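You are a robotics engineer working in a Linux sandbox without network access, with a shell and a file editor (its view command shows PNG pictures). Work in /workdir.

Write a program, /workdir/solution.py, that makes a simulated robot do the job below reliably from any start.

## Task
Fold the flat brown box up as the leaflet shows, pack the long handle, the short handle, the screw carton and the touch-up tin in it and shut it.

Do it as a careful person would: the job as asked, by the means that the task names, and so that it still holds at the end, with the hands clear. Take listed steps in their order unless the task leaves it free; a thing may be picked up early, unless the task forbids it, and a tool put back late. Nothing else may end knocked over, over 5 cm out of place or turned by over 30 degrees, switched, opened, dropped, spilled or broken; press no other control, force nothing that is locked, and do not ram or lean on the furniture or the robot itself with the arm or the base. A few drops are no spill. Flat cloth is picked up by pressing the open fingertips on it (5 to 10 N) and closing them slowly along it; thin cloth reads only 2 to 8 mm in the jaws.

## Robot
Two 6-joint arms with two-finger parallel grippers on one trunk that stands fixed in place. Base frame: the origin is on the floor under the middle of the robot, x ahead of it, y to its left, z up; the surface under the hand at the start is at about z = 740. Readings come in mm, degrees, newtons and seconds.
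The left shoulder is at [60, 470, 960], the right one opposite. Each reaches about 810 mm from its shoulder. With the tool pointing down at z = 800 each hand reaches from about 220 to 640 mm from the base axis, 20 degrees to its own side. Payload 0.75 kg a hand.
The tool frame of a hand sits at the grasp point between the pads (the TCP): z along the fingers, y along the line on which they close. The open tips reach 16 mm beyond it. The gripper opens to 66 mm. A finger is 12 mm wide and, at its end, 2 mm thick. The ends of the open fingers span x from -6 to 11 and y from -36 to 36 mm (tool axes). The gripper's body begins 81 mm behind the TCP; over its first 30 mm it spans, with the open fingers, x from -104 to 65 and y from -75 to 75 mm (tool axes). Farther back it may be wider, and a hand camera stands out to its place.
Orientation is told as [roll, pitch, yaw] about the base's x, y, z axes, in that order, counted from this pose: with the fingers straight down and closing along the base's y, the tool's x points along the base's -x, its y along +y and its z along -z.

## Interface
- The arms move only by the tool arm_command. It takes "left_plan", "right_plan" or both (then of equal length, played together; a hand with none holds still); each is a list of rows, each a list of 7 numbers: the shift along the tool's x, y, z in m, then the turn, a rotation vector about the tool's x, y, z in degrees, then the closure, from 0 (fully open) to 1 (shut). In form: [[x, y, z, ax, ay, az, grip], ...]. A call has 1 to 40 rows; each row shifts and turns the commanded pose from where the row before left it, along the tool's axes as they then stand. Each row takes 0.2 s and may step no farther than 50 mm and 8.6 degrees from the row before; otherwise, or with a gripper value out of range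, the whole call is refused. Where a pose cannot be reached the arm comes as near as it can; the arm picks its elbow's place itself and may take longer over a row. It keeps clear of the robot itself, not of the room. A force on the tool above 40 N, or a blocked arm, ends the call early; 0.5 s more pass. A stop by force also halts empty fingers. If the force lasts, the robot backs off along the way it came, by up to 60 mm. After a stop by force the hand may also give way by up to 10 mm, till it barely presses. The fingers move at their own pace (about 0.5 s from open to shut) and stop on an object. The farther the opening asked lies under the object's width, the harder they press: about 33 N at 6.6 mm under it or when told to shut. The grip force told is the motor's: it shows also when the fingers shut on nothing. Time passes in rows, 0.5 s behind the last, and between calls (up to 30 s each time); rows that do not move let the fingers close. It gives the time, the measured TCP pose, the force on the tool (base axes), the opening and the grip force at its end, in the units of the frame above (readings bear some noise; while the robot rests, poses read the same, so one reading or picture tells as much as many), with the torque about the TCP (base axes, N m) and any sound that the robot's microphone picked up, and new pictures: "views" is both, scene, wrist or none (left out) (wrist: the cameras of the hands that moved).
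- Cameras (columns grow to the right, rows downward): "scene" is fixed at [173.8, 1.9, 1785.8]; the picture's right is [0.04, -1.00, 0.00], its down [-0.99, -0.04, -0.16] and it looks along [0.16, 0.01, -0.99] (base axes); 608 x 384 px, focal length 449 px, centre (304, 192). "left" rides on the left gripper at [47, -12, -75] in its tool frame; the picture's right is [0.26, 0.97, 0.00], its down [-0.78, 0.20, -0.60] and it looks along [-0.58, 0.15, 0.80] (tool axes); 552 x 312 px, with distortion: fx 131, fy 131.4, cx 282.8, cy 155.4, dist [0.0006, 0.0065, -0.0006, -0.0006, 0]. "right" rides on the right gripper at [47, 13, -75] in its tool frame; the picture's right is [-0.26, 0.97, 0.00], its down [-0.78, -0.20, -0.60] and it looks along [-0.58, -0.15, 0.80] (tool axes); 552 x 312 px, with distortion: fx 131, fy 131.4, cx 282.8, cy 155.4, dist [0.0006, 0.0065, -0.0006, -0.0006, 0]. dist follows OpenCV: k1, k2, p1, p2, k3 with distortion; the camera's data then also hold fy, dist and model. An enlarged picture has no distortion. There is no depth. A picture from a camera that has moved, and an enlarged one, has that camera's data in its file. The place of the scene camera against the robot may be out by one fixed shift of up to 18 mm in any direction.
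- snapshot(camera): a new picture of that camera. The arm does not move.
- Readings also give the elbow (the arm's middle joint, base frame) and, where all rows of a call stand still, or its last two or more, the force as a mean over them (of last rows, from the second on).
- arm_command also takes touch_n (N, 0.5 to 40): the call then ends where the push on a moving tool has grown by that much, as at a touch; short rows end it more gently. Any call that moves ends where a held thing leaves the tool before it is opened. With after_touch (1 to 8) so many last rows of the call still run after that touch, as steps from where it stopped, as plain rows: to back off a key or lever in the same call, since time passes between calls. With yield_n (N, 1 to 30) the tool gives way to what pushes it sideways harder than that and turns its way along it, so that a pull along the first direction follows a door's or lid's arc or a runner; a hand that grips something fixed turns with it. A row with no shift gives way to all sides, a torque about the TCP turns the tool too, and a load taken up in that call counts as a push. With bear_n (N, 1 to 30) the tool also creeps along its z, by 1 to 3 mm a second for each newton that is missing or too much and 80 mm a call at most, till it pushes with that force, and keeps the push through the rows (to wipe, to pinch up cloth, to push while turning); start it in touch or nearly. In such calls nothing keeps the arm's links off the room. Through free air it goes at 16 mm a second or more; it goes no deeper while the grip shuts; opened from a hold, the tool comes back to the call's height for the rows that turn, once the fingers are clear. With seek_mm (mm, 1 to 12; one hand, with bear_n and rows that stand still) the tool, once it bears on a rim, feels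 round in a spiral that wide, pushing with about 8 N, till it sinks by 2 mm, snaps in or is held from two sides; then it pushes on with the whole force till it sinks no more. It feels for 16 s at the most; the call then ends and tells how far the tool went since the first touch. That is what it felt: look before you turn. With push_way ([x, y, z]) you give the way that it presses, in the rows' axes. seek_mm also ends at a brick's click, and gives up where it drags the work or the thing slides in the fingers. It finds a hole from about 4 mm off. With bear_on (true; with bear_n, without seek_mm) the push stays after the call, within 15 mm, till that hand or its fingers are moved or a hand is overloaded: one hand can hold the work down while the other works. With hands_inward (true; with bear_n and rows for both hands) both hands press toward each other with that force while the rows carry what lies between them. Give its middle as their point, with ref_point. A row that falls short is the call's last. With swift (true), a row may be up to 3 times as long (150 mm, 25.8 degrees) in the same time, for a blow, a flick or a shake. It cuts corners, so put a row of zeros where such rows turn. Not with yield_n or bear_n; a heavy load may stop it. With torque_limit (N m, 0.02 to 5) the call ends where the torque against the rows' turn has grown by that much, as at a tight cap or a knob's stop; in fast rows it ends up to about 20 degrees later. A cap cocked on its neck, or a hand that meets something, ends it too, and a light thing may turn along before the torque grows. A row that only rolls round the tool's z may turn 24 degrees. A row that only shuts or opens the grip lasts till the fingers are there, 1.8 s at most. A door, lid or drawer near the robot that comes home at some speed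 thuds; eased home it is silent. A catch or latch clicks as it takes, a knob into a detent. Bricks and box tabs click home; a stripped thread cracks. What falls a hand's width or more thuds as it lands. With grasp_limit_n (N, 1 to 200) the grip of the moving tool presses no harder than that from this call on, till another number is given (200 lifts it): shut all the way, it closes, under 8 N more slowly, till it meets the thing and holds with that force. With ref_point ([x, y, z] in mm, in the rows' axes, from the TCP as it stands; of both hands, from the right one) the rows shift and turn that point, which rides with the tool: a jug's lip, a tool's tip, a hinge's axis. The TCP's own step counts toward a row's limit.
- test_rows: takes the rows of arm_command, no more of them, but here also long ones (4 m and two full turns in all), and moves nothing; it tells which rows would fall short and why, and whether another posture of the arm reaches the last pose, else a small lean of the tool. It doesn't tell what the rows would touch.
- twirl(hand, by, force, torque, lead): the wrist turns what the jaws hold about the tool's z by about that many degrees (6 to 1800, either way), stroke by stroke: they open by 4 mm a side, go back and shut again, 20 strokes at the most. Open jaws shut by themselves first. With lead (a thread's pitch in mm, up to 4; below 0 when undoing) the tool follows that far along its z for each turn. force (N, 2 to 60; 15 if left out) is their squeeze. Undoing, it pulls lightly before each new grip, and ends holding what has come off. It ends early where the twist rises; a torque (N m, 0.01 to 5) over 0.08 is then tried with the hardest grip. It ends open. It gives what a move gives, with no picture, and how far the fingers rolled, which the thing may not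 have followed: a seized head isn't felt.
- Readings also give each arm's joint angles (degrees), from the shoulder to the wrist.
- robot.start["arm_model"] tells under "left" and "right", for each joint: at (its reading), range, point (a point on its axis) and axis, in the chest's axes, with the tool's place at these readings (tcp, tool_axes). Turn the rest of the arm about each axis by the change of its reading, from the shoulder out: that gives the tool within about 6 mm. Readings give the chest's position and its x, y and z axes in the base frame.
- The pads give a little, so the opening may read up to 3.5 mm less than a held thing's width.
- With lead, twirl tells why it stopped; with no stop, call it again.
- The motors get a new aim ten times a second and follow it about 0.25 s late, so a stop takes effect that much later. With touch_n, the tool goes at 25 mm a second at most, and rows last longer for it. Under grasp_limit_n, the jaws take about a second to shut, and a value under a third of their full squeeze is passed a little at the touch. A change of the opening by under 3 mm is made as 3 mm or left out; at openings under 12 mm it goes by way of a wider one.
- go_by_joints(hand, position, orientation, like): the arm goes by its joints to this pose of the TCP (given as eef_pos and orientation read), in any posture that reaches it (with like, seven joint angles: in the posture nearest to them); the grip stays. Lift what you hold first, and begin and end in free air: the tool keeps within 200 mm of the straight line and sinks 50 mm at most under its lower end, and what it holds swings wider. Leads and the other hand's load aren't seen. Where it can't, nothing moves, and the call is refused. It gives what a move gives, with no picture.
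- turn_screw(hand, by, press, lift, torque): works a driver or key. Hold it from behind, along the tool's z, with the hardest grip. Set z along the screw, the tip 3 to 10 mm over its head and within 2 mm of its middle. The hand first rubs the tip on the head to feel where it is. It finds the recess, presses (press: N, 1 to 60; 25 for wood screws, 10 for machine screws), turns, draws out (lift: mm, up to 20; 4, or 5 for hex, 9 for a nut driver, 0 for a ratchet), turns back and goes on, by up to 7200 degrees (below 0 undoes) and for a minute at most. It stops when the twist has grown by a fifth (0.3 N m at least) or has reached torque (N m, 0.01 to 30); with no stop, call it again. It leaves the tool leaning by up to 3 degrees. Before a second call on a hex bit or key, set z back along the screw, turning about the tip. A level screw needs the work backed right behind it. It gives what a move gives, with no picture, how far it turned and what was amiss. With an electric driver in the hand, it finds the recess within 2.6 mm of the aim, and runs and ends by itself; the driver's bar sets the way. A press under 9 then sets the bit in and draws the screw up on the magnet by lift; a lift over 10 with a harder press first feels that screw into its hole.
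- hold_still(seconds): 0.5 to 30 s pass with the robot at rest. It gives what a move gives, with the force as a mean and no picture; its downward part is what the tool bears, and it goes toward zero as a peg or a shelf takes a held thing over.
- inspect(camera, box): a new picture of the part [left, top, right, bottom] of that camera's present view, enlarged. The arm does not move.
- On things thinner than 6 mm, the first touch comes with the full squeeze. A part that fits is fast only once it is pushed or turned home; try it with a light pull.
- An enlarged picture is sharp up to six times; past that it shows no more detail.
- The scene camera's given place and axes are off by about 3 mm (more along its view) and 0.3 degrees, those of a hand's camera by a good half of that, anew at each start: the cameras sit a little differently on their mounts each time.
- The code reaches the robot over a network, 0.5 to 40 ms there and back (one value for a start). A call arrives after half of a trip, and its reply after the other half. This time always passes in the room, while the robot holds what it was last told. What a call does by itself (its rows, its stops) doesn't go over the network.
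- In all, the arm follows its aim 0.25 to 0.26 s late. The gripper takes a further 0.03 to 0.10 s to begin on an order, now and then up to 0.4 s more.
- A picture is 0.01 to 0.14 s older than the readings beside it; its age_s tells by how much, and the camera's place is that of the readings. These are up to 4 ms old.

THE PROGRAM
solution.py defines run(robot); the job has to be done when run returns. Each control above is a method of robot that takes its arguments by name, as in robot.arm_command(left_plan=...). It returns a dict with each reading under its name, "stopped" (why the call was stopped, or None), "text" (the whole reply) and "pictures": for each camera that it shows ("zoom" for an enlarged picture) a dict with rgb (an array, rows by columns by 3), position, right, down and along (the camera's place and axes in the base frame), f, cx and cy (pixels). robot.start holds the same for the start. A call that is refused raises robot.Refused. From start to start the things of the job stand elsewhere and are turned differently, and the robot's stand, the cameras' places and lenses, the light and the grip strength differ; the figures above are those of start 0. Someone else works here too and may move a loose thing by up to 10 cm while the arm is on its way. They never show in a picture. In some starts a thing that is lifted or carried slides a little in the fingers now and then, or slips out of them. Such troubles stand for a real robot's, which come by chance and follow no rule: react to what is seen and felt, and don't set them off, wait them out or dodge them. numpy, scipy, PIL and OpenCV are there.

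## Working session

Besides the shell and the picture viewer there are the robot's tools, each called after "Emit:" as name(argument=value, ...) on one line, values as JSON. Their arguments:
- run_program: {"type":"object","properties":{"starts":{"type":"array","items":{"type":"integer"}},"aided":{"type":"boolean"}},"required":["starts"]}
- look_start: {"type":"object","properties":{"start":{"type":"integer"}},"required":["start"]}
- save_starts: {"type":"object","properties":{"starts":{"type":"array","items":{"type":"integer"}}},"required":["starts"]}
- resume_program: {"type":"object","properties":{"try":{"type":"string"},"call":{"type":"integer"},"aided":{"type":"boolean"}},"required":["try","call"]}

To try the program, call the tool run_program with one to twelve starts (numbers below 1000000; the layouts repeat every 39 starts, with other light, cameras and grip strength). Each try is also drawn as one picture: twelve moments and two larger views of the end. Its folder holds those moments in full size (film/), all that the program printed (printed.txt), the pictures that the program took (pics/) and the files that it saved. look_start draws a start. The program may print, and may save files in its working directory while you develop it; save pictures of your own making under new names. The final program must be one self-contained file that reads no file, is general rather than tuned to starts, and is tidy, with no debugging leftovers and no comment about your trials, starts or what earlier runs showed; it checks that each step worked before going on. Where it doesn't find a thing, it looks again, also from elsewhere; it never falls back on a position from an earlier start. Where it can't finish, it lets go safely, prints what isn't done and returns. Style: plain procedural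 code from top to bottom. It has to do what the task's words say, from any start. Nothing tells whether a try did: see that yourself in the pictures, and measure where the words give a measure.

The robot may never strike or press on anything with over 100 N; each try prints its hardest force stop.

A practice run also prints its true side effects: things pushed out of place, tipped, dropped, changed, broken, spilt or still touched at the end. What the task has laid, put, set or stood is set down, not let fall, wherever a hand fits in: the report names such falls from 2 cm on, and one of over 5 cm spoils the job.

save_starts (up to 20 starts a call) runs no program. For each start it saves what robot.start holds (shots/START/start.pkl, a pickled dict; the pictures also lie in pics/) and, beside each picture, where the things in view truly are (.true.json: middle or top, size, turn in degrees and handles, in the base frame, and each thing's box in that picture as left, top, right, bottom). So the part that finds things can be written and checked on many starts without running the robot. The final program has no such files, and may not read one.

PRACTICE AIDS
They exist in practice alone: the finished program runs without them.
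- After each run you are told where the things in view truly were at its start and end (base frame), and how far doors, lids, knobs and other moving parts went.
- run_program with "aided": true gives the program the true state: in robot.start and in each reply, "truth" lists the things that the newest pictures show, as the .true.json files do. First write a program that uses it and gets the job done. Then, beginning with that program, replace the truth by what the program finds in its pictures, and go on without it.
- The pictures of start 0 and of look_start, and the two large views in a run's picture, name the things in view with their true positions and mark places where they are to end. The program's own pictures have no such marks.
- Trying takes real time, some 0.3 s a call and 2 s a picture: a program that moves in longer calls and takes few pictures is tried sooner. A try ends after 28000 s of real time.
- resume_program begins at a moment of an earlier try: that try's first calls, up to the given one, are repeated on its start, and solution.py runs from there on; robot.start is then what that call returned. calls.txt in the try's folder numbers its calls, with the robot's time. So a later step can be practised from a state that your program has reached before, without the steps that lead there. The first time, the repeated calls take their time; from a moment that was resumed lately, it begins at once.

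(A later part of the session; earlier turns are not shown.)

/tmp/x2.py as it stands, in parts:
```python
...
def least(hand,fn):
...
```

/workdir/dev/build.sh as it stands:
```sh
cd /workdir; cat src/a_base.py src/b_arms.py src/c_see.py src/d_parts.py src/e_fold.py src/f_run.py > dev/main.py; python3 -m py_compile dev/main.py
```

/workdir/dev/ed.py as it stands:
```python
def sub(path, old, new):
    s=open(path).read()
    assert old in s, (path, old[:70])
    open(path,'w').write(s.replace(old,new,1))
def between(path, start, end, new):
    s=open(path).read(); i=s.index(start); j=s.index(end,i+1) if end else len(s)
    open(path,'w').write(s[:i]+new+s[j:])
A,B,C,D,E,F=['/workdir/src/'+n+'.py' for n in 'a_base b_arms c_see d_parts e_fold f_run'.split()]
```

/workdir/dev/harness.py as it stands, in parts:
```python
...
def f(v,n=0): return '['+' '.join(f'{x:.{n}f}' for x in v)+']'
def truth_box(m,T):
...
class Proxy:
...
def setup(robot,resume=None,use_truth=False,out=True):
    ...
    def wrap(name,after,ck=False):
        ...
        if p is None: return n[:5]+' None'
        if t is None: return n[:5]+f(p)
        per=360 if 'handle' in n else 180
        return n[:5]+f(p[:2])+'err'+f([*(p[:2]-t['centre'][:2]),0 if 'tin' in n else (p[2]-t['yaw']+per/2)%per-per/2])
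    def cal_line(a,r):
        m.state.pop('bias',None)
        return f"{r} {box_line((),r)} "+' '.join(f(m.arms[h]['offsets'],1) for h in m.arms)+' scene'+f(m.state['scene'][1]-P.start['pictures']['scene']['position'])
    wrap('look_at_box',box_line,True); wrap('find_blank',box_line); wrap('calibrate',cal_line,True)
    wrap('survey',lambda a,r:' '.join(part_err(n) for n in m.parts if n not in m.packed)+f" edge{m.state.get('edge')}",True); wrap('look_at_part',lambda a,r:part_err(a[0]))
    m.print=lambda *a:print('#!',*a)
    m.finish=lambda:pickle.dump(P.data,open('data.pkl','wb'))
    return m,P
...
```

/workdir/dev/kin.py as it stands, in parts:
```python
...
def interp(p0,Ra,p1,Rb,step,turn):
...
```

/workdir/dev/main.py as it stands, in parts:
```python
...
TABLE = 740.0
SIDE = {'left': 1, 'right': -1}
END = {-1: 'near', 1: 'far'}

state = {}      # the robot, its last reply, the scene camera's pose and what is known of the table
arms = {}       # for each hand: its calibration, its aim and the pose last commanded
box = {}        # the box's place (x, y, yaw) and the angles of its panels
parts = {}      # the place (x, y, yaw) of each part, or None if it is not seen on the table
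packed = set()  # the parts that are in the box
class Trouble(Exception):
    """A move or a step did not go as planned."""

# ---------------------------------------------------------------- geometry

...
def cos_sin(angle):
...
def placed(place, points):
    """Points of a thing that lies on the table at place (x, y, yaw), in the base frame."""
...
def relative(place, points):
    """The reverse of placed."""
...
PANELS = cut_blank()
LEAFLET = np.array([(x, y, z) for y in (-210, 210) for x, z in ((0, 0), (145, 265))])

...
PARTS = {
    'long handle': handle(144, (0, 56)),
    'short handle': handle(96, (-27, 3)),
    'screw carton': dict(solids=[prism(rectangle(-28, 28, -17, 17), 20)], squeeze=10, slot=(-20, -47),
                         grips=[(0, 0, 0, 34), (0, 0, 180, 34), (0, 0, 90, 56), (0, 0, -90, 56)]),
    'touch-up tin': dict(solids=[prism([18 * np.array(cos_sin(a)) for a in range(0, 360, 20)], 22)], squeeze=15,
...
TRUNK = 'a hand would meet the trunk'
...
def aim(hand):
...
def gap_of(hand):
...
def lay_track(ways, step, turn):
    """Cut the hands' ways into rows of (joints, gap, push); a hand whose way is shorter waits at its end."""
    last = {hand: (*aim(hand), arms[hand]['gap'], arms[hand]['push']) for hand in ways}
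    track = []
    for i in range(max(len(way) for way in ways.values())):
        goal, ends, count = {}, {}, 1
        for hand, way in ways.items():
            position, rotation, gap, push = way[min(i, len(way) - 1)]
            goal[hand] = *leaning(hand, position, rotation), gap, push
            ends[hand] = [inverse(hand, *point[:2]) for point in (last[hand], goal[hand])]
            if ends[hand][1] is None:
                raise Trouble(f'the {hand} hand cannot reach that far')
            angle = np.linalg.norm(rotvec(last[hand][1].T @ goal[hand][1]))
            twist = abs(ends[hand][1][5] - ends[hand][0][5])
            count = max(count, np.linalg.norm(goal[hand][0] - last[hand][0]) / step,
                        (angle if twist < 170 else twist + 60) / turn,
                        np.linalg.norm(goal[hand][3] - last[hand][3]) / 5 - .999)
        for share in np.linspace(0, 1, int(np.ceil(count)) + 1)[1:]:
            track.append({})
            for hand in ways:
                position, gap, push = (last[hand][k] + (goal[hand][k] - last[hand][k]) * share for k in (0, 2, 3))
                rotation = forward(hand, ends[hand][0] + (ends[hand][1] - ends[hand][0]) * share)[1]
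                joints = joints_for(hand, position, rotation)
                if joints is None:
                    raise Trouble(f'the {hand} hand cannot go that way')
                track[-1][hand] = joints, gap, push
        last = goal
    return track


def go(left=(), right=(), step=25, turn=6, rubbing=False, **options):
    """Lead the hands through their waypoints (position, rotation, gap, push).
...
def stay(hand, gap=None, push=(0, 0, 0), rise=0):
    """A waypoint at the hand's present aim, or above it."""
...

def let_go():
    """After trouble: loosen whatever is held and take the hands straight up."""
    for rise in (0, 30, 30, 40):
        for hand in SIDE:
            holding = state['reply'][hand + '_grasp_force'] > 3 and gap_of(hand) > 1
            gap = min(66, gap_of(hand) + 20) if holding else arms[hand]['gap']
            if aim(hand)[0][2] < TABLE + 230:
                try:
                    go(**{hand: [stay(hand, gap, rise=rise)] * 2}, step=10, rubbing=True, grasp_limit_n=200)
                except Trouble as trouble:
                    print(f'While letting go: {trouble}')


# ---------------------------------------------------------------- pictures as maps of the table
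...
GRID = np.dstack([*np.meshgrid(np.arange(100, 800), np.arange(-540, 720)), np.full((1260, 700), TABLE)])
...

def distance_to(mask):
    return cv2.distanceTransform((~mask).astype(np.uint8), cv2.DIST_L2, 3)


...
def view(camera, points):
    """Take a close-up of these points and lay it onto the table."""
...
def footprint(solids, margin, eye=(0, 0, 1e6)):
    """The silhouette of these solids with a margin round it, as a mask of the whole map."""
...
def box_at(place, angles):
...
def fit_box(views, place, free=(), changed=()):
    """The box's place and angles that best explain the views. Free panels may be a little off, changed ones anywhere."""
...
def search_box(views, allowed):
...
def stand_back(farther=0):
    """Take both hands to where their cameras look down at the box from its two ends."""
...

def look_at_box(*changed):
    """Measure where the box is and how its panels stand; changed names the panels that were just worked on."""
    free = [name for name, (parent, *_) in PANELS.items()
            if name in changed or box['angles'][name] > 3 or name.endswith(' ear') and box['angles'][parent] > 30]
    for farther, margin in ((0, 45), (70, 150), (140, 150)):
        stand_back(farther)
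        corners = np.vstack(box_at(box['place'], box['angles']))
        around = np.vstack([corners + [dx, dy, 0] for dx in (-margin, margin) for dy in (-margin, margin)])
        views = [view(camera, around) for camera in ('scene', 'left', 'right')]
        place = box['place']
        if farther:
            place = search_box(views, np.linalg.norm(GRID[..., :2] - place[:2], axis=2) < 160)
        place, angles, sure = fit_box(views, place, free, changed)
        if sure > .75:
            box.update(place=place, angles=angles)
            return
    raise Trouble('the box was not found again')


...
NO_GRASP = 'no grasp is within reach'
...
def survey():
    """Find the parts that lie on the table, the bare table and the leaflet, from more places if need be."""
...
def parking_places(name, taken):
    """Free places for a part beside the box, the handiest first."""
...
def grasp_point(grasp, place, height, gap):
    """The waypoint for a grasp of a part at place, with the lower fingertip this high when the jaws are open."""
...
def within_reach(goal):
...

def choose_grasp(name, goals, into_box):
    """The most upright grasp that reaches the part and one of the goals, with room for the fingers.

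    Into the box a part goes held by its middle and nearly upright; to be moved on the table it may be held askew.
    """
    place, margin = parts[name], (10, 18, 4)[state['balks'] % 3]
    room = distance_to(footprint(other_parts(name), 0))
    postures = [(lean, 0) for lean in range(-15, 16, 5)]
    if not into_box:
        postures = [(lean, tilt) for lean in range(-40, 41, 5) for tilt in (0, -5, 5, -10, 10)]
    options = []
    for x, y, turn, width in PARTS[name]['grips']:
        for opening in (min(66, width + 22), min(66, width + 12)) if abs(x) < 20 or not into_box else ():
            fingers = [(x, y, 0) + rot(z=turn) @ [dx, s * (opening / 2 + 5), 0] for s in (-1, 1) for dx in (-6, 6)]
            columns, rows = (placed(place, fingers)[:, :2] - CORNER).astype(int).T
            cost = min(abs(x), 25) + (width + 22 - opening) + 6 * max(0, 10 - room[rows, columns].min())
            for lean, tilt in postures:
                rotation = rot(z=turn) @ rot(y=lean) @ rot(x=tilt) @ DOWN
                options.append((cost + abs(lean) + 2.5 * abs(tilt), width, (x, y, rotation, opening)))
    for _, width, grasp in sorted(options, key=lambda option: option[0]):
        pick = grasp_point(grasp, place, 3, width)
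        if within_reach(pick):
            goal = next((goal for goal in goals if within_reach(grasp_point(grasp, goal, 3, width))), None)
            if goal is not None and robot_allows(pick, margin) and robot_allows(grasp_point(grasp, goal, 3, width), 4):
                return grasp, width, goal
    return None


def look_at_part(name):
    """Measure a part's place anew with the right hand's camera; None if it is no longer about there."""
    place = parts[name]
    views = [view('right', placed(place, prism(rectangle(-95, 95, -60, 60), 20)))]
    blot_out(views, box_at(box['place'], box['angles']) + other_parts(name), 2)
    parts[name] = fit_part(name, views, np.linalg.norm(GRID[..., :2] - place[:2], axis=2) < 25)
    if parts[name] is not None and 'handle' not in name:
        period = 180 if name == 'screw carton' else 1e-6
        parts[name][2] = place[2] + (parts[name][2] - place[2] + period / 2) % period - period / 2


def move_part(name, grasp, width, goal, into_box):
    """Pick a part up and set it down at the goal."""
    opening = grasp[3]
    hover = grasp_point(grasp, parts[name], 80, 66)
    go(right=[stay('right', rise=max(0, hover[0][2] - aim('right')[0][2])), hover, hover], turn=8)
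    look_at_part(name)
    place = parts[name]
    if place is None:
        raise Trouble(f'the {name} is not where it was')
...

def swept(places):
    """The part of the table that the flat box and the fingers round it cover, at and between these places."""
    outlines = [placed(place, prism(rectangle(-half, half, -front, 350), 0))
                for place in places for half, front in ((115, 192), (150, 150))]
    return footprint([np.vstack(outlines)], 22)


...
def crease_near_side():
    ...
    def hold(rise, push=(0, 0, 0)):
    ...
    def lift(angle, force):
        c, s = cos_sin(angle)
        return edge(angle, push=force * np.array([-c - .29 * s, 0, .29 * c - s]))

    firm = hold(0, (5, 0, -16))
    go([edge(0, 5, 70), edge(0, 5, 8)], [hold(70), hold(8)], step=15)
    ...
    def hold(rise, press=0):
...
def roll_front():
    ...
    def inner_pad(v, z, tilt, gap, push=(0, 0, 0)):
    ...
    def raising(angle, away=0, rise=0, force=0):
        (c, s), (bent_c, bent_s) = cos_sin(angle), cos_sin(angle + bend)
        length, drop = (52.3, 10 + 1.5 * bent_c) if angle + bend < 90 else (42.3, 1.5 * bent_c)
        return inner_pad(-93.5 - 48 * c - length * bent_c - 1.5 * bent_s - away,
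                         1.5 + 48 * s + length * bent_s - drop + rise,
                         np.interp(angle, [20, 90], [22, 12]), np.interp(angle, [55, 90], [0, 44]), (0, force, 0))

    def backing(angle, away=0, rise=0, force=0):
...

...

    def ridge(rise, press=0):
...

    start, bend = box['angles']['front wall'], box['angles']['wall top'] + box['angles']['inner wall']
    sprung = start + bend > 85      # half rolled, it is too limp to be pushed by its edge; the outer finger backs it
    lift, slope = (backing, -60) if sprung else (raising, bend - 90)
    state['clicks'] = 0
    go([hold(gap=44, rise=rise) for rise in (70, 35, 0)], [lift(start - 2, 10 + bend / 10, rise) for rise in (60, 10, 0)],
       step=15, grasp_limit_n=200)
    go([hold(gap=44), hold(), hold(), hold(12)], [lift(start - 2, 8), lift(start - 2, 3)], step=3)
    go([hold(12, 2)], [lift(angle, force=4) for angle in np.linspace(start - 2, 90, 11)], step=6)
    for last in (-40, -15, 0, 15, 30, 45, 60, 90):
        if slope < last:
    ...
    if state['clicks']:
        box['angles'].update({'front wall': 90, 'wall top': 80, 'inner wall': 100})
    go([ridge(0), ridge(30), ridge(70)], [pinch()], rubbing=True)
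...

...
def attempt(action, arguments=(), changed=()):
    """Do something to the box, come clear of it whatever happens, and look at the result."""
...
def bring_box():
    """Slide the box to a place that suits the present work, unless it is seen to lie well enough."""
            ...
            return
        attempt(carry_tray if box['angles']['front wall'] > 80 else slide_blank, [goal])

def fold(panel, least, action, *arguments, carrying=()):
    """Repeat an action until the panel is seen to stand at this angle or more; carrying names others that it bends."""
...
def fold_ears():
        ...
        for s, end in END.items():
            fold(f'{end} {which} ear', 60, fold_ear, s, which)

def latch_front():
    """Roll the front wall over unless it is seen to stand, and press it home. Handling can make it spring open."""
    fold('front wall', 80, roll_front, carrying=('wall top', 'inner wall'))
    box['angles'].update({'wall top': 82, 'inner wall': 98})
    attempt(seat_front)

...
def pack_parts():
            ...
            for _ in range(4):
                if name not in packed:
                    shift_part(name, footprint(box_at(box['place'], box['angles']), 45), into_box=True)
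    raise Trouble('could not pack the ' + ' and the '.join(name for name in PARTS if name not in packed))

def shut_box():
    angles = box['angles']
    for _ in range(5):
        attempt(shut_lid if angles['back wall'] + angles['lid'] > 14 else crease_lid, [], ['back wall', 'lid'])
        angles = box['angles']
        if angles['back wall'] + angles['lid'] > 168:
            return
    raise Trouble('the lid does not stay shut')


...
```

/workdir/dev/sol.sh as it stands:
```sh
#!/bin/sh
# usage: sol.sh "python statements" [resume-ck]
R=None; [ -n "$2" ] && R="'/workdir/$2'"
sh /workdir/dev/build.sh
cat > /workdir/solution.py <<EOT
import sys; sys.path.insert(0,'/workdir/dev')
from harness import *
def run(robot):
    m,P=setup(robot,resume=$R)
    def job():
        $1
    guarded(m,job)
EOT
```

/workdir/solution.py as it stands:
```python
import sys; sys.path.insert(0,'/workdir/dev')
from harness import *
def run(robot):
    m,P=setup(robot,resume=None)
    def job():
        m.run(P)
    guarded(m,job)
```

```bash
cd /workdir && python3 dev/moved.py 'runs/0[78]*' 2>&1 | tail -40; cat dev/moved.py | head -40
```

```text
070_start18 119:leafl[624 139]>[25 -3]
071_start18
072_start18
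073_start10 437:long [394 -254]>[-12 264] 450:short[277 -255]>[75 211] 464:short[352 -44]>[-1 -5] 464:screw[398 -216]>[-36 121] 477:touch[371 -315]>[68 245]
074_start40 46:long [377 -172]>[-25 -51] 54:flat [360 67]>[29 -38] 229:flat [395 35]>[-7 -87] 317:long [352 -223]>[58 217] 331:short[263 -312]>[114 255] 344:screw[566 -366]>[-182 260] 357:touch[467 -243]>[-7 153]
074_start48 45:long [373 -47]>[11 -319] 54:short[352 -220]>[9 -2] 63:screw[547 -28]>[-140 -265] 89:flat [470 272]>[-58 -213] 124:flat [412 59]>[-19 -30]
074_start53 45:long [391 -121]>[40 -104] 54:screw[518 -125]>[-49 -171] 64:touch[609 -47]>[-57 -72] 82:touch[552 -119]>[-158 -175] 90:flat [427 132]>[-33 -94]
074_start55 46:long [465 -144]>[-35 -76] 54:flat [434 152]>[-38 -107] 125:flat [404 56]>[-14 -21] 250:flat [404 38]>[-16 -82] 338:long [430 -220]>[-36 235] 436:screw[366 -347]>[39 42] 454:screw[405 -305]>[-34 214] 467:touch[563 -168]>[-109 102]
074_start60 46:long [468 -127]>[-131 -204] 55:short[387 -237]>[-7 14] 65:screw[608 -85]>[-149 -249] 73:flat [433 93]>[-34 -61] 247:flat [419 37]>[-29 -91]
074_start61 46:long [334 -201]>[14 -26] 55:screw[521 -135]>[-90 -167] 63:flat [398 112]>[-2 -76] 246:flat [402 30]>[-15 -86] 334:long [348 -227]>[51 224] 347:short[373 -352]>[-6 297] 361:screw[431 -302]>[59 -7] 380:screw[490 -309]>[-123 205] 393:touch[475 -231]>[-26 145]
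075_start55
076_start55
077_start55
078_start55 567:short[222 -222]>[191 -65] 576:short[413 -287]>[-48 249] 576:screw[366 -347]>[-42 38] 606:screw[324 -309]>[44 218] 619:touch[563 -168]>[-110 102]
79_start101 45:long [467 -86]>[-91 -150] 55:short[529 -191]>[-36 -70] 64:screw[611 -114]>[-238 -204] 72:flat [442 151]>[-26 -108] 129:flat [421 45]>[-27 -17] 256:flat [399 28]>[20 -80] 344:long [376 -236]>[56 235] 357:short[493 -261]>[-94 211] 370:screw[373 -318]>[31 219] 383:touch[436 -319]>[49 238]
79_start103 45:long [321 -147]>[89 -74] 54:short[445 -88]>[-165 -166] 64:screw[577 -134]>[-225 -157] 72:flat [417 227]>[-22 -175] 151:flat [410 61]>[-20 -27] 227:flat [390 33]>[-2 36] 267:flat [392 72]>[-2 -35] 299:flat [390 37]>[6 29] 339:flat [404 64]>[-13 -26]
79_start107 57:long [246 -39]>[178 -284] 66:short[522 -10]>[-70 -244] 75:screw[363 -202]>[-7 -37] 85:touch[405 20]>[65 -40] 103:touch[470 -20]>[-160 -309] 112:flat [333 310]>[38 -250] 120:flat [371 60]>[12 -36] 285:flat [393 28]>[1 32] 293:flat [394 60]>[-9 -33] 390:flat [397 67]>[-13 -42] 445:flat [388 29]>[-7 -81] 534:long [424 -323]>[-26 323] 547:short[452 -254]>[-84 201] 560:long [398 0]>[-1 -5] 560:short[368 -53]>[-1 -5] 560:screw[356 -239]>[15 135] 573:touch[310 -329]>[142 245]
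079_start87 45:long [373 -47]>[121 -176] 54:short[352 -220]>[-15 -3] 63:screw[547 -28]>[-222 -274] 89:flat [470 273]>[-35 -221] 124:flat [435 52]>[-15 -22] 154:flat [425 37]>[-34 -9] 275:flat [401 30]>[14 -82] 368:long [494 -223]>[-14 -7] 387:long [480 -230]>[-50 234] 401:short[337 -223]>[62 176] 414:screw[325 -302]>[75 204] 427:touch[628 -207]>[-145 125]
079_start92 45:long [391 -121]>[44 -104] 54:screw[518 -125]>[-194 -167] 63:touch[609 -47]>[-225 -244] 71:flat [427 132]>[-8 -94] 128:flat [422 45]>[-31 -16] 253:flat [396 33]>[21 -87] 347:long [435 -225]>[-15 221] 360:short[552 -302]>[-157 248] 373:screw[324 -292]>[72 188] 386:touch[384 -291]>[91 208]
079_start99 50:long [468 -127]>[-9 -87] 68:long [459 -214]>[-83 -118] 77:short[387 -237]>[-25 14] 87:screw[608 -85]>[-233 -211] 95:flat [433 90]>[-16 -58] 152:flat [421 37]>[-23 -9] 276:flat [419 32]>[-7 -84] 364:long [376 -332]>[55 331] 383:short[362 -223]>[30 -19] 401:short[392 -242]>[4 191] 415:screw[375 -296]>[22 195] 428:touch[466 -256]>[13 172]
80_start107
81_start103 256:flat [385 80]>[7 -44] 331:flat [405 64]>[-11 -28]
82_start103
83_start103
84_start103
85_start103
87_start123 44:flat [332 63]>[51 -30] 214:flat [405 40]>[-22 -89] 302:long [454 -336]>[-42 343] 315:short[312 -359]>[74 315] 328:screw[453 -228]>[-59 133] 341:touch[385 -239]>[79 167]
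87_start128 46:long [404 -164]>[-15 -65] 56:screw[547 -118]>[-79 -239] 64:flat [447 151]>[-48 -114] 239:flat [406 45]>[-15 -99] 427:flat [412 -64]>[-23 8]
87_start137 45:long [456 -206]>[-69 -14] 53:flat [440 95]>[-22 -57] 110:flat [422 43]>[-32 -12] 236:flat [388 34]>[27 -83] 325:long [387 -220]>[35 224] 338:short[382 -304]>[13 255] 351:screw[636 -275]>[-235 176] 364:touch[528 -325]>[-47 247]
87_start142 45:long [321 -147]>[87 -75] 54:short[445 -88]>[-166 -168] 63:screw[577 -134]>[-225 -159] 71:flat [417 227]>[-25 -173] 128:flat [396 61]>[-4 -29] 340:long [408 -222]>[62 11] 369:flat [383 26]>[6 -74] 457:long [470 -211]>[-72 214] 470:short[279 -256]>[88 206] 484:long [398 3]>[-1 -5] 484:screw[352 -293]>[18 192] 497:touch[428 -287]>[25 208]
87_start148 50:long [474 -26]>[-8 -13] 73:long [466 -39]>[-10 -17] 96:long [456 -56]>[-7 -17] 115:long [449 -73]>[3 -174] 124:screw[405 -183]>[49 -184] 134:touch[296 -71]>[29 -65] 153:touch[325 -136]>[131 -169] 161:flat [311 235]>[76 -186] 218:flat [392 55]>[6 -24] 351:flat [404 34]>[-11 -85] 439:long [452 -247]>[-40 243] 452:long [412 -4]>[-56 -9] 452:short[582 -174]>[-196 125] 452:flat [409 -55]>[-79 -2] 465:screw[454 -367]>[-163 276] 478:touch[456 -305]>[-90 198] 512:long [355 -17]>[-5 3]
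87_start149 55:screw[235 -69]>[288 -157] 64:touch[401 -180]>[4 -48] 72:flat [392 114]>[2 -73] 151:flat [411 54]>[-17 -17] 283:flat [397 35]>[-5 -80] 372:long [288 -247]>[114 257] 386:short[437 -276]>[-57 -65] 404:short[380 -341]>[-11 299] 417:screw[523 -226]>[-144 133] 430:touch[405 -228]>[54 158]
"list jumps in true places of things between records"
import sys,glob; sys.path.insert(0,'/workdir/dev')
from harness import *
for run in sorted(glob.glob(sys.argv[1])):
    try: D=pickle.load(open(run+'/data.pkl','rb'))
    except Exception as e: continue
    last={}; out=[]
    for d in D:
        for n in ('long handle','short handle','screw carton','touch-up tin','leaflet','flat brown box'):
            if n in d['T']:
                c=np.array(d['T'][n]['centre'][:2]); 
                if n in last and np.linalg.norm(c-last[n])>(22 if 'box' in n else 5):
                    bel=d['parts'].get(n,0) if n in('long handle','short handle','screw carton','touch-up tin') else None
                    out.append(f"{d['n']}:{n[:5]}{f(last[n])}>{f(c-last[n])}")
                last[n]=c
    print(run[-11:],*out)
```

```bash
cd /workdir && cp -r src src_ctx11 && cat > /tmp/p1.py <<'EOT'
from ed import *
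# 1 thresholds
sub(A,"END = {-1: 'near', 1: 'far'}\n","END = {-1: 'near', 1: 'far'}\nLATCHED = 67    # a front wall that is seen to stand steeper than this is latched; a loose one springs back farther\n")
sub(F,"box['angles']['front wall'] > 80 else","box['angles']['front wall'] > LATCHED else")
sub(F,"""    fold('front wall', 80, roll_front, carrying=('wall top', 'inner wall'))
    box['angles'].update({'wall top': 82, 'inner wall': 98})
""","""    fold('front wall', LATCHED, roll_front, carrying=('wall top', 'inner wall'))
    box['angles'].update(ROLLED)
""")
sub(A,"LEAFLET = np","ROLLED = {'front wall': 90, 'wall top': 82, 'inner wall': 98}\nLEAFLET = np")
sub(E,"        box['angles'].update({'front wall': 90, 'wall top': 80, 'inner wall': 100})","        box['angles'].update(ROLLED)")
sub(F,"ear', 60, fold_ear","ear', 45, fold_ear")
# 2 roll_front
sub(E,"""        (c, s), (bent_c, bent_s) = cos_sin(angle), cos_sin(angle + bend)
        length, drop = (52.3, 10 + 1.5 * bent_c) if angle + bend < 90 else (42.3, 1.5 * bent_c)
        return inner_pad(-93.5 - 48 * c - length * bent_c - 1.5 * bent_s - away,
                         1.5 + 48 * s + length * bent_s - drop + rise,
                         np.interp(angle, [20, 90], [22, 12]), np.interp(angle, [55, 90], [0, 44]), (0, force, 0))
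""","""        c, s = cos_sin(angle)
        return inner_pad(-93.5 - 100.3 * c - 1.5 * s - away, 100.3 * s - 8.5 - 1.5 * c + rise,
                         np.interp(angle, [20, 90], [22, 12]), np.interp(angle, [55, 90], [0, 44]), (0, force, 0))
""")
sub(E,"""    start, bend = box['angles']['front wall'], box['angles']['wall top'] + box['angles']['inner wall']
    sprung = start + bend > 85      # half rolled, it is too limp to be pushed by its edge; the outer finger backs it
    lift, slope = (backing, -60) if sprung else (raising, bend - 90)
    state['clicks'] = 0
    go([hold(gap=44, rise=rise) for rise in (70, 35, 0)], [lift(start - 2, 10 + bend / 10, rise) for rise in (60, 10, 0)],
       step=15, grasp_limit_n=200)
    go([hold(gap=44), hold(), hold(), hold(12)], [lift(start - 2, 8), lift(start - 2, 3)], step=3)
    go([hold(12, 2)], [lift(angle, force=4) for angle in np.linspace(start - 2, 90, 11)], step=6)
""","""    # Half rolled, the wall is too limp to be pushed up by its edge; then the outer finger backs it.
    stands, bend = box['angles']['front wall'], box['angles']['wall top'] + box['angles']['inner wall']
    sprung = stands + 1.5 * bend > 90
    lift, start, away, slope = (backing, min(stands, 50), 35, -60) if sprung else (raising, 14, 10, -90)
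    state['clicks'] = 0
    go([hold(gap=44, rise=rise) for rise in (70, 35, 0)], [lift(start, away, rise) for rise in (60, 10, 0)],
       step=15, grasp_limit_n=200)
    go([hold(gap=44), hold(), hold(), hold(12)], [lift(start, 8), lift(start, 3)], step=3)
    go([hold(12, 2)], [lift(angle, force=4) for angle in np.linspace(start, 90, 11)], step=6)
""")
# 3 let_go
between(B,'def let_go():',None,'''def let_go():
    """After trouble: stop pressing, loosen whatever is held and take the hands straight up."""
    for loosen, rise in ((False, 0), (True, 0), (True, 30), (True, 30), (True, 40)):
        for hand in SIDE:
            holding = state['reply'][hand + '_grasp_force'] > 3 and gap_of(hand) > 1
            gap = min(66, gap_of(hand) + 20) if loosen and holding else arms[hand]['gap']
            if aim(hand)[0][2] < TABLE + 230:
                try:
                    go(**{hand: [stay(hand, gap, rise=rise)] * 2}, step=10, rubbing=True, grasp_limit_n=200)
                except Trouble as trouble:
                    print(f'While letting go: {trouble}')

''')
# 4 lay_track
sub(B,"""            twist = abs(ends[hand][1][5] - ends[hand][0][5])
            count = max(count, np.linalg.norm(goal[hand][0] - last[hand][0]) / step,
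                        (angle if twist < 170 else twist + 60) / turn,
""","""            (_, _, elbow, _, _, twist), least = abs(ends[hand][1] - ends[hand][0]), np.minimum(*ends[hand])
            count = max(count, np.linalg.norm(goal[hand][0] - last[hand][0]) / step,
                        (angle if twist < 170 else twist + 60) / turn,
                        16 * elbow / max(least[2], 10),     # a nearly straight arm has to move gently
""")
# 5 glance
between(C,'def look_at_box(*changed):','# ------','''def views_of_box(cameras, margin):
    corners = np.vstack(box_at(box['place'], box['angles']))
    around = np.vstack([corners + [dx, dy, 0] for dx in (-margin, margin) for dy in (-margin, margin)])
    return [view(camera, around) for camera in cameras]


def look_at_box(*changed):
    """Measure where the box is and how its panels stand; changed names the panels that were just worked on."""
    free = [name for name, (parent, *_) in PANELS.items()
            if name in changed or box['angles'][name] > 3 or name.endswith(' ear') and box['angles'][parent] > 30]
    for farther, margin in ((0, 45), (70, 150), (140, 150)):
        stand_back(farther)
        views = views_of_box(('scene', 'left', 'right'), margin)
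        place = search_box(views, near(box['place'], 160)) if farther else box['place']
        place, angles, sure = fit_box(views, place, free, changed)
        if sure > .75:
            box.update(place=place, angles=angles)
            return
    raise Trouble('the box was not found again')


def glance_at_box():
    """The box's place, as well as it can be seen while the right hand is busy over it."""
    views = views_of_box(('scene', 'left'), 110)
    place, _, sure = fit_box(views, box['place'])
    return place if sure > .75 else fit_box(views, search_box(views, near(box['place'], 160)))[0]


''')
sub(C,"def distance_to(mask):","def near(place, radius):\n    return np.linalg.norm(GRID[..., :2] - place[:2], axis=2) < radius\n\n\ndef distance_to(mask):")
sub(D,"np.linalg.norm(GRID[..., :2] - place[:2], axis=2) < 25)","near(place, 25))")
between(D,'def move_part(','def swept(','''def pick_up(name, grasp, width):
    """Look at a part from above, take it and lift it a little. Gives the place where it lay."""
    hover = grasp_point(grasp, parts[name], 80, 66)
    go(right=[stay('right', rise=max(0, hover[0][2] - aim('right')[0][2])), hover, hover], turn=8)
    look_at_part(name)
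    place = parts[name]
    if place is None:
        raise Trouble(f'the {name} is not where it was')
    go(right=[grasp_point(grasp, place, height, grasp[3]) for height in (35, 22, 10, 3, 2)], step=12)
    go(right=[grasp_point(grasp, place, 3.5, 0)] * 10, grasp_limit_n=PARTS[name]['squeeze'])
    parts[name] = None
    if not -5 < gap_of('right') - width < 4:
        raise Trouble(f'the jaws did not close on the {name}')
    go(right=[grasp_point(grasp, place, height, 0) for height in (12, 25, 45)], step=20)
    return place


def lower_into_box(grasp, goal):
    """Take the held part over the front wall and down to the box's floor, unless the box is moved meanwhile."""
    x, y, _ = placed(box['place'], [relative(box['place'], [*goal[:2], 0])[0], -175, 0])
    go(right=[grasp_point(grasp, (x, y, goal[2]), height, 0) for height in (45, 82)], step=20)
    for heights in ((82, 55), (43, 25, 17, 11, 7, 6.5)):
        go(right=[grasp_point(grasp, goal, height, 0) for height in heights], step=15)
        seen = glance_at_box()
        if np.linalg.norm(seen - box['place']) > 10:
            box['place'] = seen
            return False
    return True


def release(name, grasp, width, goal, height):
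    held = -5 < gap_of('right') - width < 4
    go(right=[grasp_point(grasp, goal, height + rise, min(66, width + 9)) for rise in (0, 0, 0, 87)], step=15)
    if not held:
        raise Trouble(f'the {name} was lost on the way')


def set_down(name, grasp, width, goal, cruise=45):
    """Set the held part down on the table."""
    go(right=[grasp_point(grasp, goal, cruise, 0)], step=20)
    go(right=[grasp_point(grasp, goal, height, 0) for height in (40, 22, 14, 8, 4, 3.5)], step=12)
    release(name, grasp, width, goal, 3.5)
    parts[name] = np.array(goal, float)


def pack_part(name, taken, grasp, width, slot):
    """Put a part into its slot; if the box is moved from under it, put it back on the table."""
    place = pick_up(name, grasp, width)
    if lower_into_box(grasp, slot):
        release(name, grasp, width, slot, 6.5)
        packed.add(name)
    else:
        print(f'The box was moved while the {name} was on its way.')
        goals = parking_places(name, taken | footprint(box_at(box['place'], box['angles']), 45))
        go(right=[grasp_point(grasp, slot, 85, 0)], step=15)
        set_down(name, grasp, width, reachable_goal(grasp, width, goals) or place, 85)
    look_at_box()


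def shift_part(name, taken, into_box=False):
    """Move a part into its slot if that is wanted and within reach, else to a place that is not taken."""
    try:
        if parts[name] is None:
            raise Trouble(f'the {name} was not found')
        x, y, _ = placed(box['place'], [*PARTS[name]['slot'], 0])
        plan = into_box and choose_grasp(name, [(x, y, box['place'][2] + turn) for turn in (0, 180)], True)
        if plan:
            pack_part(name, taken, *plan)
        elif plan := choose_grasp(name, parking_places(name, taken), False):
            pick_up(name, *plan[:2])
            set_down(name, *plan)
        else:
            raise Trouble(NO_GRASP)
    except Trouble as trouble:
        print(f'Moving the {name}: {trouble}')
        state['balks'] += str(trouble) in (TRUNK, NO_GRASP)
        if into_box and abs(relative(box['place'], aim('right')[0])[:2]).max() < 105:
            packed.add(name)    # let go over the tray; the survey tells if it has landed outside
        let_go()
        look_at_box()
        survey()


''')
sub(D,"def choose_grasp(",'''def reachable_goal(grasp, width, goals):
    return next((goal for goal in goals if within_reach(grasp_point(grasp, goal, 3, width))), None)


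def choose_grasp(''')
sub(D,"goal = next((goal for goal in goals if within_reach(grasp_point(grasp, goal, 3, width))), None)\n            if","goal = reachable_goal(grasp, width, goals)\n            if")
sub(F,"""                if name not in packed:
""","""                if name not in packed:
                    bring_box()
""")
sub(F,"""    angles = box['angles']
    for _ in range(5):
        attempt(shut_lid if angles['back wall'] + angles['lid'] > 14 else crease_lid, [], ['back wall', 'lid'])
        angles = box['angles']
        if angles['back wall'] + angles['lid'] > 168:
            return
""","""    for _ in range(5):
        bring_box()
        creased = box['angles']['back wall'] + box['angles']['lid'] > 14
        attempt(shut_lid if creased else crease_lid, [], ['back wall', 'lid'])
        if box['angles']['back wall'] + box['angles']['lid'] > 168:
            return
""")
sub('/workdir/dev/harness.py',"    wrap('survey'","    def gl(a,r):\n        tp,_=truth_box(m,P.fresh); return f(r-m.box['place'],1)+(' err'+f(r-tp,1) if tp is not None else '')+f' sure {m.sure:.2f}'\n    wrap('glance_at_box',gl)\n    wrap('survey'")
EOT
PYTHONPATH=dev python3 /tmp/p1.py && sh dev/build.sh && sed -n '/roll_front/p' runs/087_start123/out.txt | head -8 | cut -c1-220; grep -n "crease_front" runs/087_start123/out.txt | tail -1| cut -c1-200; ls runs/087_start142/ck* | tr '\n' ' '; cat dev/dryall.sh
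```

```text
164 roll_front  L[98 31 28]e[-3 1 -6]F[-0 0 3]g45 R[61 -205 33]e[2 0 -3]F[-1 1 3]g0 
165 roll_front  L[98 30 27]e[-2 1 -6]F[-8 7 18]g2/33 R[61 -198 34]e[2 1 -2]F[-6 -5 3]g0 F=16 fS=91
166 roll_front  L[98 30 27]e[-2 1 -7]F[2 1 20]g2/33 R[59 -114 103]e[-0 6 0]F[-10 -11 1]g43 F=85 T=8 ffe=90 I=7 nfe=89
167 roll_front  L[98 30 27]e[-2 1 -7]F[-2 10 15]g2/34 R[59 -81 88]e[-0 5 -3]F[-16 -20 7]g44 F=91 T=39 I=13 nfe=93
168 roll_front  L[99 31 27]e[-1 1 -7]F[-2 10 15]g2/33 R[64 -80 74]e[5 -0 -2]F[-11 -16 11]g49 T=58 nfe=96
169 roll_front  L[99 31 27]e[-2 2 -7]F[-7 4 18]g2/34 R[63 -78 56]e[4 0 -9]F[-10 -8 5]g53 T=83 nS=88
170 roll_front  L[99 31 27]e[-2 2 -7]F[-4 2 17]g2/33 R[62 -76 49]e[3 -2 -7]F[-4 -5 6]g42 T=97 nS=91 nfe=94
171 roll_front  L[99 31 27]e[-2 2 -7]F[-5 3 17]g2/33 R[62 -75 44]e[3 1 -3]F[-0 -0 8]g40 I=19
129:159 crease_front  L[-105 37 105]e[-0 2 -3]F[-1 2 -5]g40 R[7 -106 85]e[4 3 -2]F[4 3 -4]g0 F=19 nS=85
runs/087_start142/ck106.pkl runs/087_start142/ck120.pkl runs/087_start142/ck128.pkl runs/087_start142/ck136.pkl runs/087_start142/ck150.pkl runs/087_start142/ck160.pkl runs/087_start142/ck170.pkl runs/087_start142/ck180.pkl runs/087_start142/ck190.pkl runs/087_start142/ck198.pkl runs/087_start142/ck222.pkl runs/087_start142/ck246.pkl runs/087_start142/ck27.pkl runs/087_start142/ck270.pkl runs/087_start142/ck294.pkl runs/087_start142/ck318.pkl runs/087_start142/ck32.pkl runs/087_start142/ck340.pkl runs/087_start142/ck347.pkl runs/087_start142/ck355.pkl runs/087_start142/ck363.pkl runs/087_start142/ck369.pkl runs/087_start142/ck377.pkl runs/087_start142/ck391.pkl runs/087_start142/ck399.pkl runs/087_start142/ck413.pkl runs/087_start142/ck420.pkl runs/087_start142/ck432.pkl runs/087_start142/ck439.pkl runs/087_start142/ck444.pkl runs/087_start142/ck457.pkl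 runs/087_start142/ck470.pkl runs/087_start142/ck484.pkl runs/087_start142/ck497.pkl runs/087_start142/ck502.pkl runs/087_start142/ck512.pkl runs/087_start142/ck530.pkl runs/087_start142/ck63.pkl runs/087_start142/ck71.pkl runs/087_start142/ck94.pkl runs/087_start142/ck98.pkl cd /workdir; (python3 dev/dry2.py $(seq 0 19) > /tmp/d1.txt 2>&1 &  python3 dev/dry2.py $(seq 20 38) > /tmp/d2.txt 2>&1; wait); cat /tmp/d1.txt /tmp/d2.txt | sed 's/The box is folded, packed and shut./OK/; s/Not done.*//' > /tmp/d.txt; grep -c OK /tmp/d.txt; grep -v '^[^|]*| OK' /tmp/d.txt | cut -c1-330
```

```bash
cd /workdir && sh dev/dryall.sh; grep '^# 30[0-9]' runs/087_start128/out.txt | cut -c1-200; sh dev/sol.sh "m.pack_parts(); m.shut_box()" runs/087_start148/ck439.pkl
```

```text
0
Traceback (most recent call last):
  File "/workdir/dev/dry2.py", line 41, in <module>
    if i!='v': dry(int(i),'v' in sys.argv)
               ~~~^^^^^^^^^^^^^^^^^^^^^^^^
  File "/workdir/dev/dry2.py", line 33, in dry
    mp=m.move_part
       ^^^^^^^^^^^
AttributeError: module 'main' has no attribute 'move_part'
Traceback (most recent call last):
  File "/workdir/dev/dry2.py", line 41, in <module>
    if i!='v': dry(int(i),'v' in sys.argv)
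               ~~~^^^^^^^^^^^^^^^^^^^^^^^^
  File "/workdir/dev/dry2.py", line 33, in dry
    mp=m.move_part
       ^^^^^^^^^^^
AttributeError: module 'main' has no attribute 'move_part'
# 302 look_at_box 1s [399.8 -53.2 -1.9] err[-5.4 3.3 0.2] F89/80 P67/66 ffe90/82 fbe95/103 sure 0.96
```

Emit:
resume_program(try="087_start148", call=439, aided=true)

```text
start 148: the program ran to its end; ended at 1247 s after 135 calls; force stops 4, the hardest at 40 N; side effects: none; picture: runs/088_start148/film.png
truly, at the start (base frame, mm): flat brown box middle [311.0, 235.0, 741.0], turned 0.0 degrees; long handle middle [474.0, -26.0, 748.0], turned -2.0 degrees; flat brown box inside top [311.0, 236.0, 743.0], turned 0.0 degrees; short handle middle [582.0, -174.0, 748.0], turned -110.0 degrees; screw carton middle [405.0, -183.0, 750.0], turned 180.0 degrees; touch-up tin middle [296.0, -71.0, 751.0], turned 44.0 degrees; flat brown box inner wall middle [309.0, 64.0, 741.0], turned to 0.0 degrees (shut 90.0, open 0.0); flat brown box wall top middle [310.0, 91.0, 741.0], turned to -0.0 degrees (shut 90.0, open 0.0); flat brown box front wall middle [310.0, 119.0, 741.0], turned to -0.0 degrees (shut 90.0, open 0.0); flat brown box right front ear middle [435.0, 116.0, 741.0], turned to -0.0 degrees (shut 90.0, open 0.0); flat brown box left front ear middle [184.0, 118.0, 741.0], turned to -0.0 degrees (shut 90.0, open 0.0); flat brown box left side middle [185.0, 235.0, 741.0], turned to 0.0 degrees (shut 90.0, open 0.0); flat brown box right side middle [436.0, 234.0, 741.0], turned to 0.0 degrees (shut 90.0, open 0.0); packed carton middle [765.0, -252.0, 890.0], turned -95.0 degrees; flat brown box back wall middle [311.0, 350.0, 741.0], turned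 to -0.0 degrees (shut 90.0, open 0.0); flat brown box left back ear middle [186.0, 351.0, 741.0], turned to 0.0 degrees (shut 90.0, open 0.0)
truly, at the end (base frame, mm): flat brown box middle [393.0, -62.0, 741.0], turned -1.0 degrees; long handle middle [396.0, -8.0, 751.0], turned 178.0 degrees; flat brown box inside top [393.0, -60.0, 743.0], turned -1.0 degrees; screw carton middle [374.0, -106.0, 753.0], turned 179.0 degrees; touch-up tin middle [451.0, -85.0, 754.0], turned -128.0 degrees; flat brown box wall top middle [390.0, -151.0, 790.0], turned to 86.5 degrees (shut 90.0, open 0.0); flat brown box front wall middle [390.0, -154.0, 766.0], turned to 89.4 degrees (shut 90.0, open 0.0); flat brown box inner wall middle [390.0, -147.0, 766.0], turned to 92.6 degrees (shut 90.0, open 0.0); flat brown box lid flap middle [391.0, -143.0, 764.0], turned to 87.3 degrees (shut 90.0, open 0.0); flat brown box right front ear middle [463.0, -152.0, 766.0], turned to 89.6 degrees (shut 90.0, open 0.0); flat brown box left front ear middle [319.0, -149.0, 765.0], turned to 89.6 degrees (shut 90.0, open 0.0); flat brown box lid middle [393.0, -56.0, 787.0], turned to 92.8 degrees (shut 90.0, open 0.0); flat brown box right lid wing middle [487.0, -61.0, 768.0], turned to 98.2 degrees (shut 90.0, open 0.0); flat brown box right side middle [494.0, -64.0, 766.0], turned to 89.6 degrees (shut 90.0, open 0.0); flat brown box left lid wing middle [297.0, -57.0, 768.0], turned to 93.5 degrees (shut 90.0, open 0.0); flat brown box left side middle [292.0, -60.0, 766.0], turned to 91.5 degrees (shut 90.0, open 0.0)
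truly, parts that move: flat brown box inner wall turns from 90 (shut) to 0 (open) degrees: 0 at the start, 0 to 109.8 on the way, 92.6 at the end; flat brown box wall top turns from 90 (shut) to 0 (open) degrees: -0 at the start, -0 to 97.8 on the way, 86.5 at the end; flat brown box front wall turns from 90 (shut) to 0 (open) degrees: -0 at the start, -0 to 90.6 on the way, 89.4 at the end; flat brown box right front ear turns from 90 (shut) to 0 (open) degrees: -0 at the start, -18.9 to 151.1 on the way, 89.6 at the end; flat brown box left front ear turns from 90 (shut) to 0 (open) degrees: -0 at the start, -26.6 to 153.7 on the way, 89.6 at the end; flat brown box left side turns from 90 (shut) to 0 (open) degrees: 0 at the start, 0 to 147.9 on the way, 91.5 at the end; flat brown box right side turns from 90 (shut) to 0 (open) degrees: 0 at the start, 0 to 145 on the way, 89.6 at the end; flat brown box back wall turns from 90 (shut) to 0 (open) degrees: -0 at the start, -2 to 90.7 on the way, 89.2 at the end
```

```bash
cd /workdir && grep '^#' runs/088_start148/out.txt | cut -c1-220
```

```text
# 444 survey 5s short[574 -169]err[-8 5 2] screw[447 -363]err[-7 4 0] touch[449 -302]err[-7 4 0] edge182
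# 448 look_at_part 2s short[574 -170]err[-8 4 0]
# 455 glance_at_box 1s [-73.5 1.8 -26.1] err[-7.0 0.4 -0.4] sure 0.98
#! The box was moved while the short handle was on its way.
# 463 look_at_box 1s [328.5 -52.2 -28.4] err[-9.3 1.8 -1.0] nS92/90 fS89/92 F89/90 T89/56 I90/98 P67/68 nfe90/77 ffe90/82 nbe96/92 fbe95/100 nW95/97 fW98/98 sure 0.95
# 470 look_at_box 1s [390.0 -52.8 0.0] err[-7.2 -0.5 0.0] T88/52 I91/98 nfe90/79 sure 0.94
# 474 look_at_part 2s short[374 -293]err[-7 2 0]
# 481 glance_at_box 0s [0.0 0.0 0.0] err[-4.6 -0.3 0.8] sure 0.97
# 484 glance_at_box 0s [-2.2 0.0 -0.6] err[-6.8 -0.3 0.2] sure 0.98
#! 485 release  l[-2 334 236]e[2 -0 -2]F[-5 1 -2]g66 R[-23 14 19]e[1 -1 -90]F[0 -0 2]g25  stopped in row 1 (right hand): the force on the tool passed its limit at 40 N (the readings are from after the stop); the commande
#! Moving the short handle: stopped in row 1 (right hand): the force on the tool passed its limit at 40 N (the readings are from after the stop); the commanded pose is now the measured one
# 497 look_at_box 1s [390.0 -52.0 -0.1] err[-7.2 0.2 -0.0] T88/52 I91/98 nfe90/79 nbe96/89 fbe95/101 sure 0.95
# 502 survey 6s screw[447 -363]err[-7 4 0] touch[449 -302]err[-7 4 0] edge183
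# 506 look_at_part 2s screw[448 -365]err[-6 2 -0]
# 513 glance_at_box 0s [-2.2 -0.2 -0.6] err[-6.9 0.0 0.0] sure 0.96
# 516 glance_at_box 1s [-1.8 -0.8 -0.3] err[-6.4 -0.5 0.3] sure 0.98
# 521 look_at_box 1s [386.5 -56.5 -0.9] err[-10.1 0.0 -0.7] T88/51 I91/98 nfe90/79 nbe96/89 fbe95/101 sure 0.98
# 525 look_at_part 0s touch[449 -304]err[-7 2 0]
# 532 glance_at_box 0s [0.0 -0.2 0.0] err[-7.3 -0.1 -0.1] sure 0.99
# 535 glance_at_box 0s [0.0 -0.2 0.0] err[-7.3 -0.1 -0.1] sure 0.99
# 540 look_at_box 1s [386.8 -56.8 -0.9] err[-9.9 -0.2 -0.7] T88/48 I91/98 nfe90/79 nbe96/86 sure 0.97
# 545 survey 5s  edge183
# 556 look_at_box 2s [385.5 -58.8 -1.5] err[-10.1 1.6 -0.9] T88/48 I92/98 B1/22 L-1/0 nfe90/81 nbe96/86 sure 0.97
# 574 look_at_box 1s [385.8 -62.2 -1.8] err[-8.5 47.4 -3.8] T86/47 B89/88 L93/89 P87/88 nfe90/81 nbe96/87 fW98/90 sure 0.97
```

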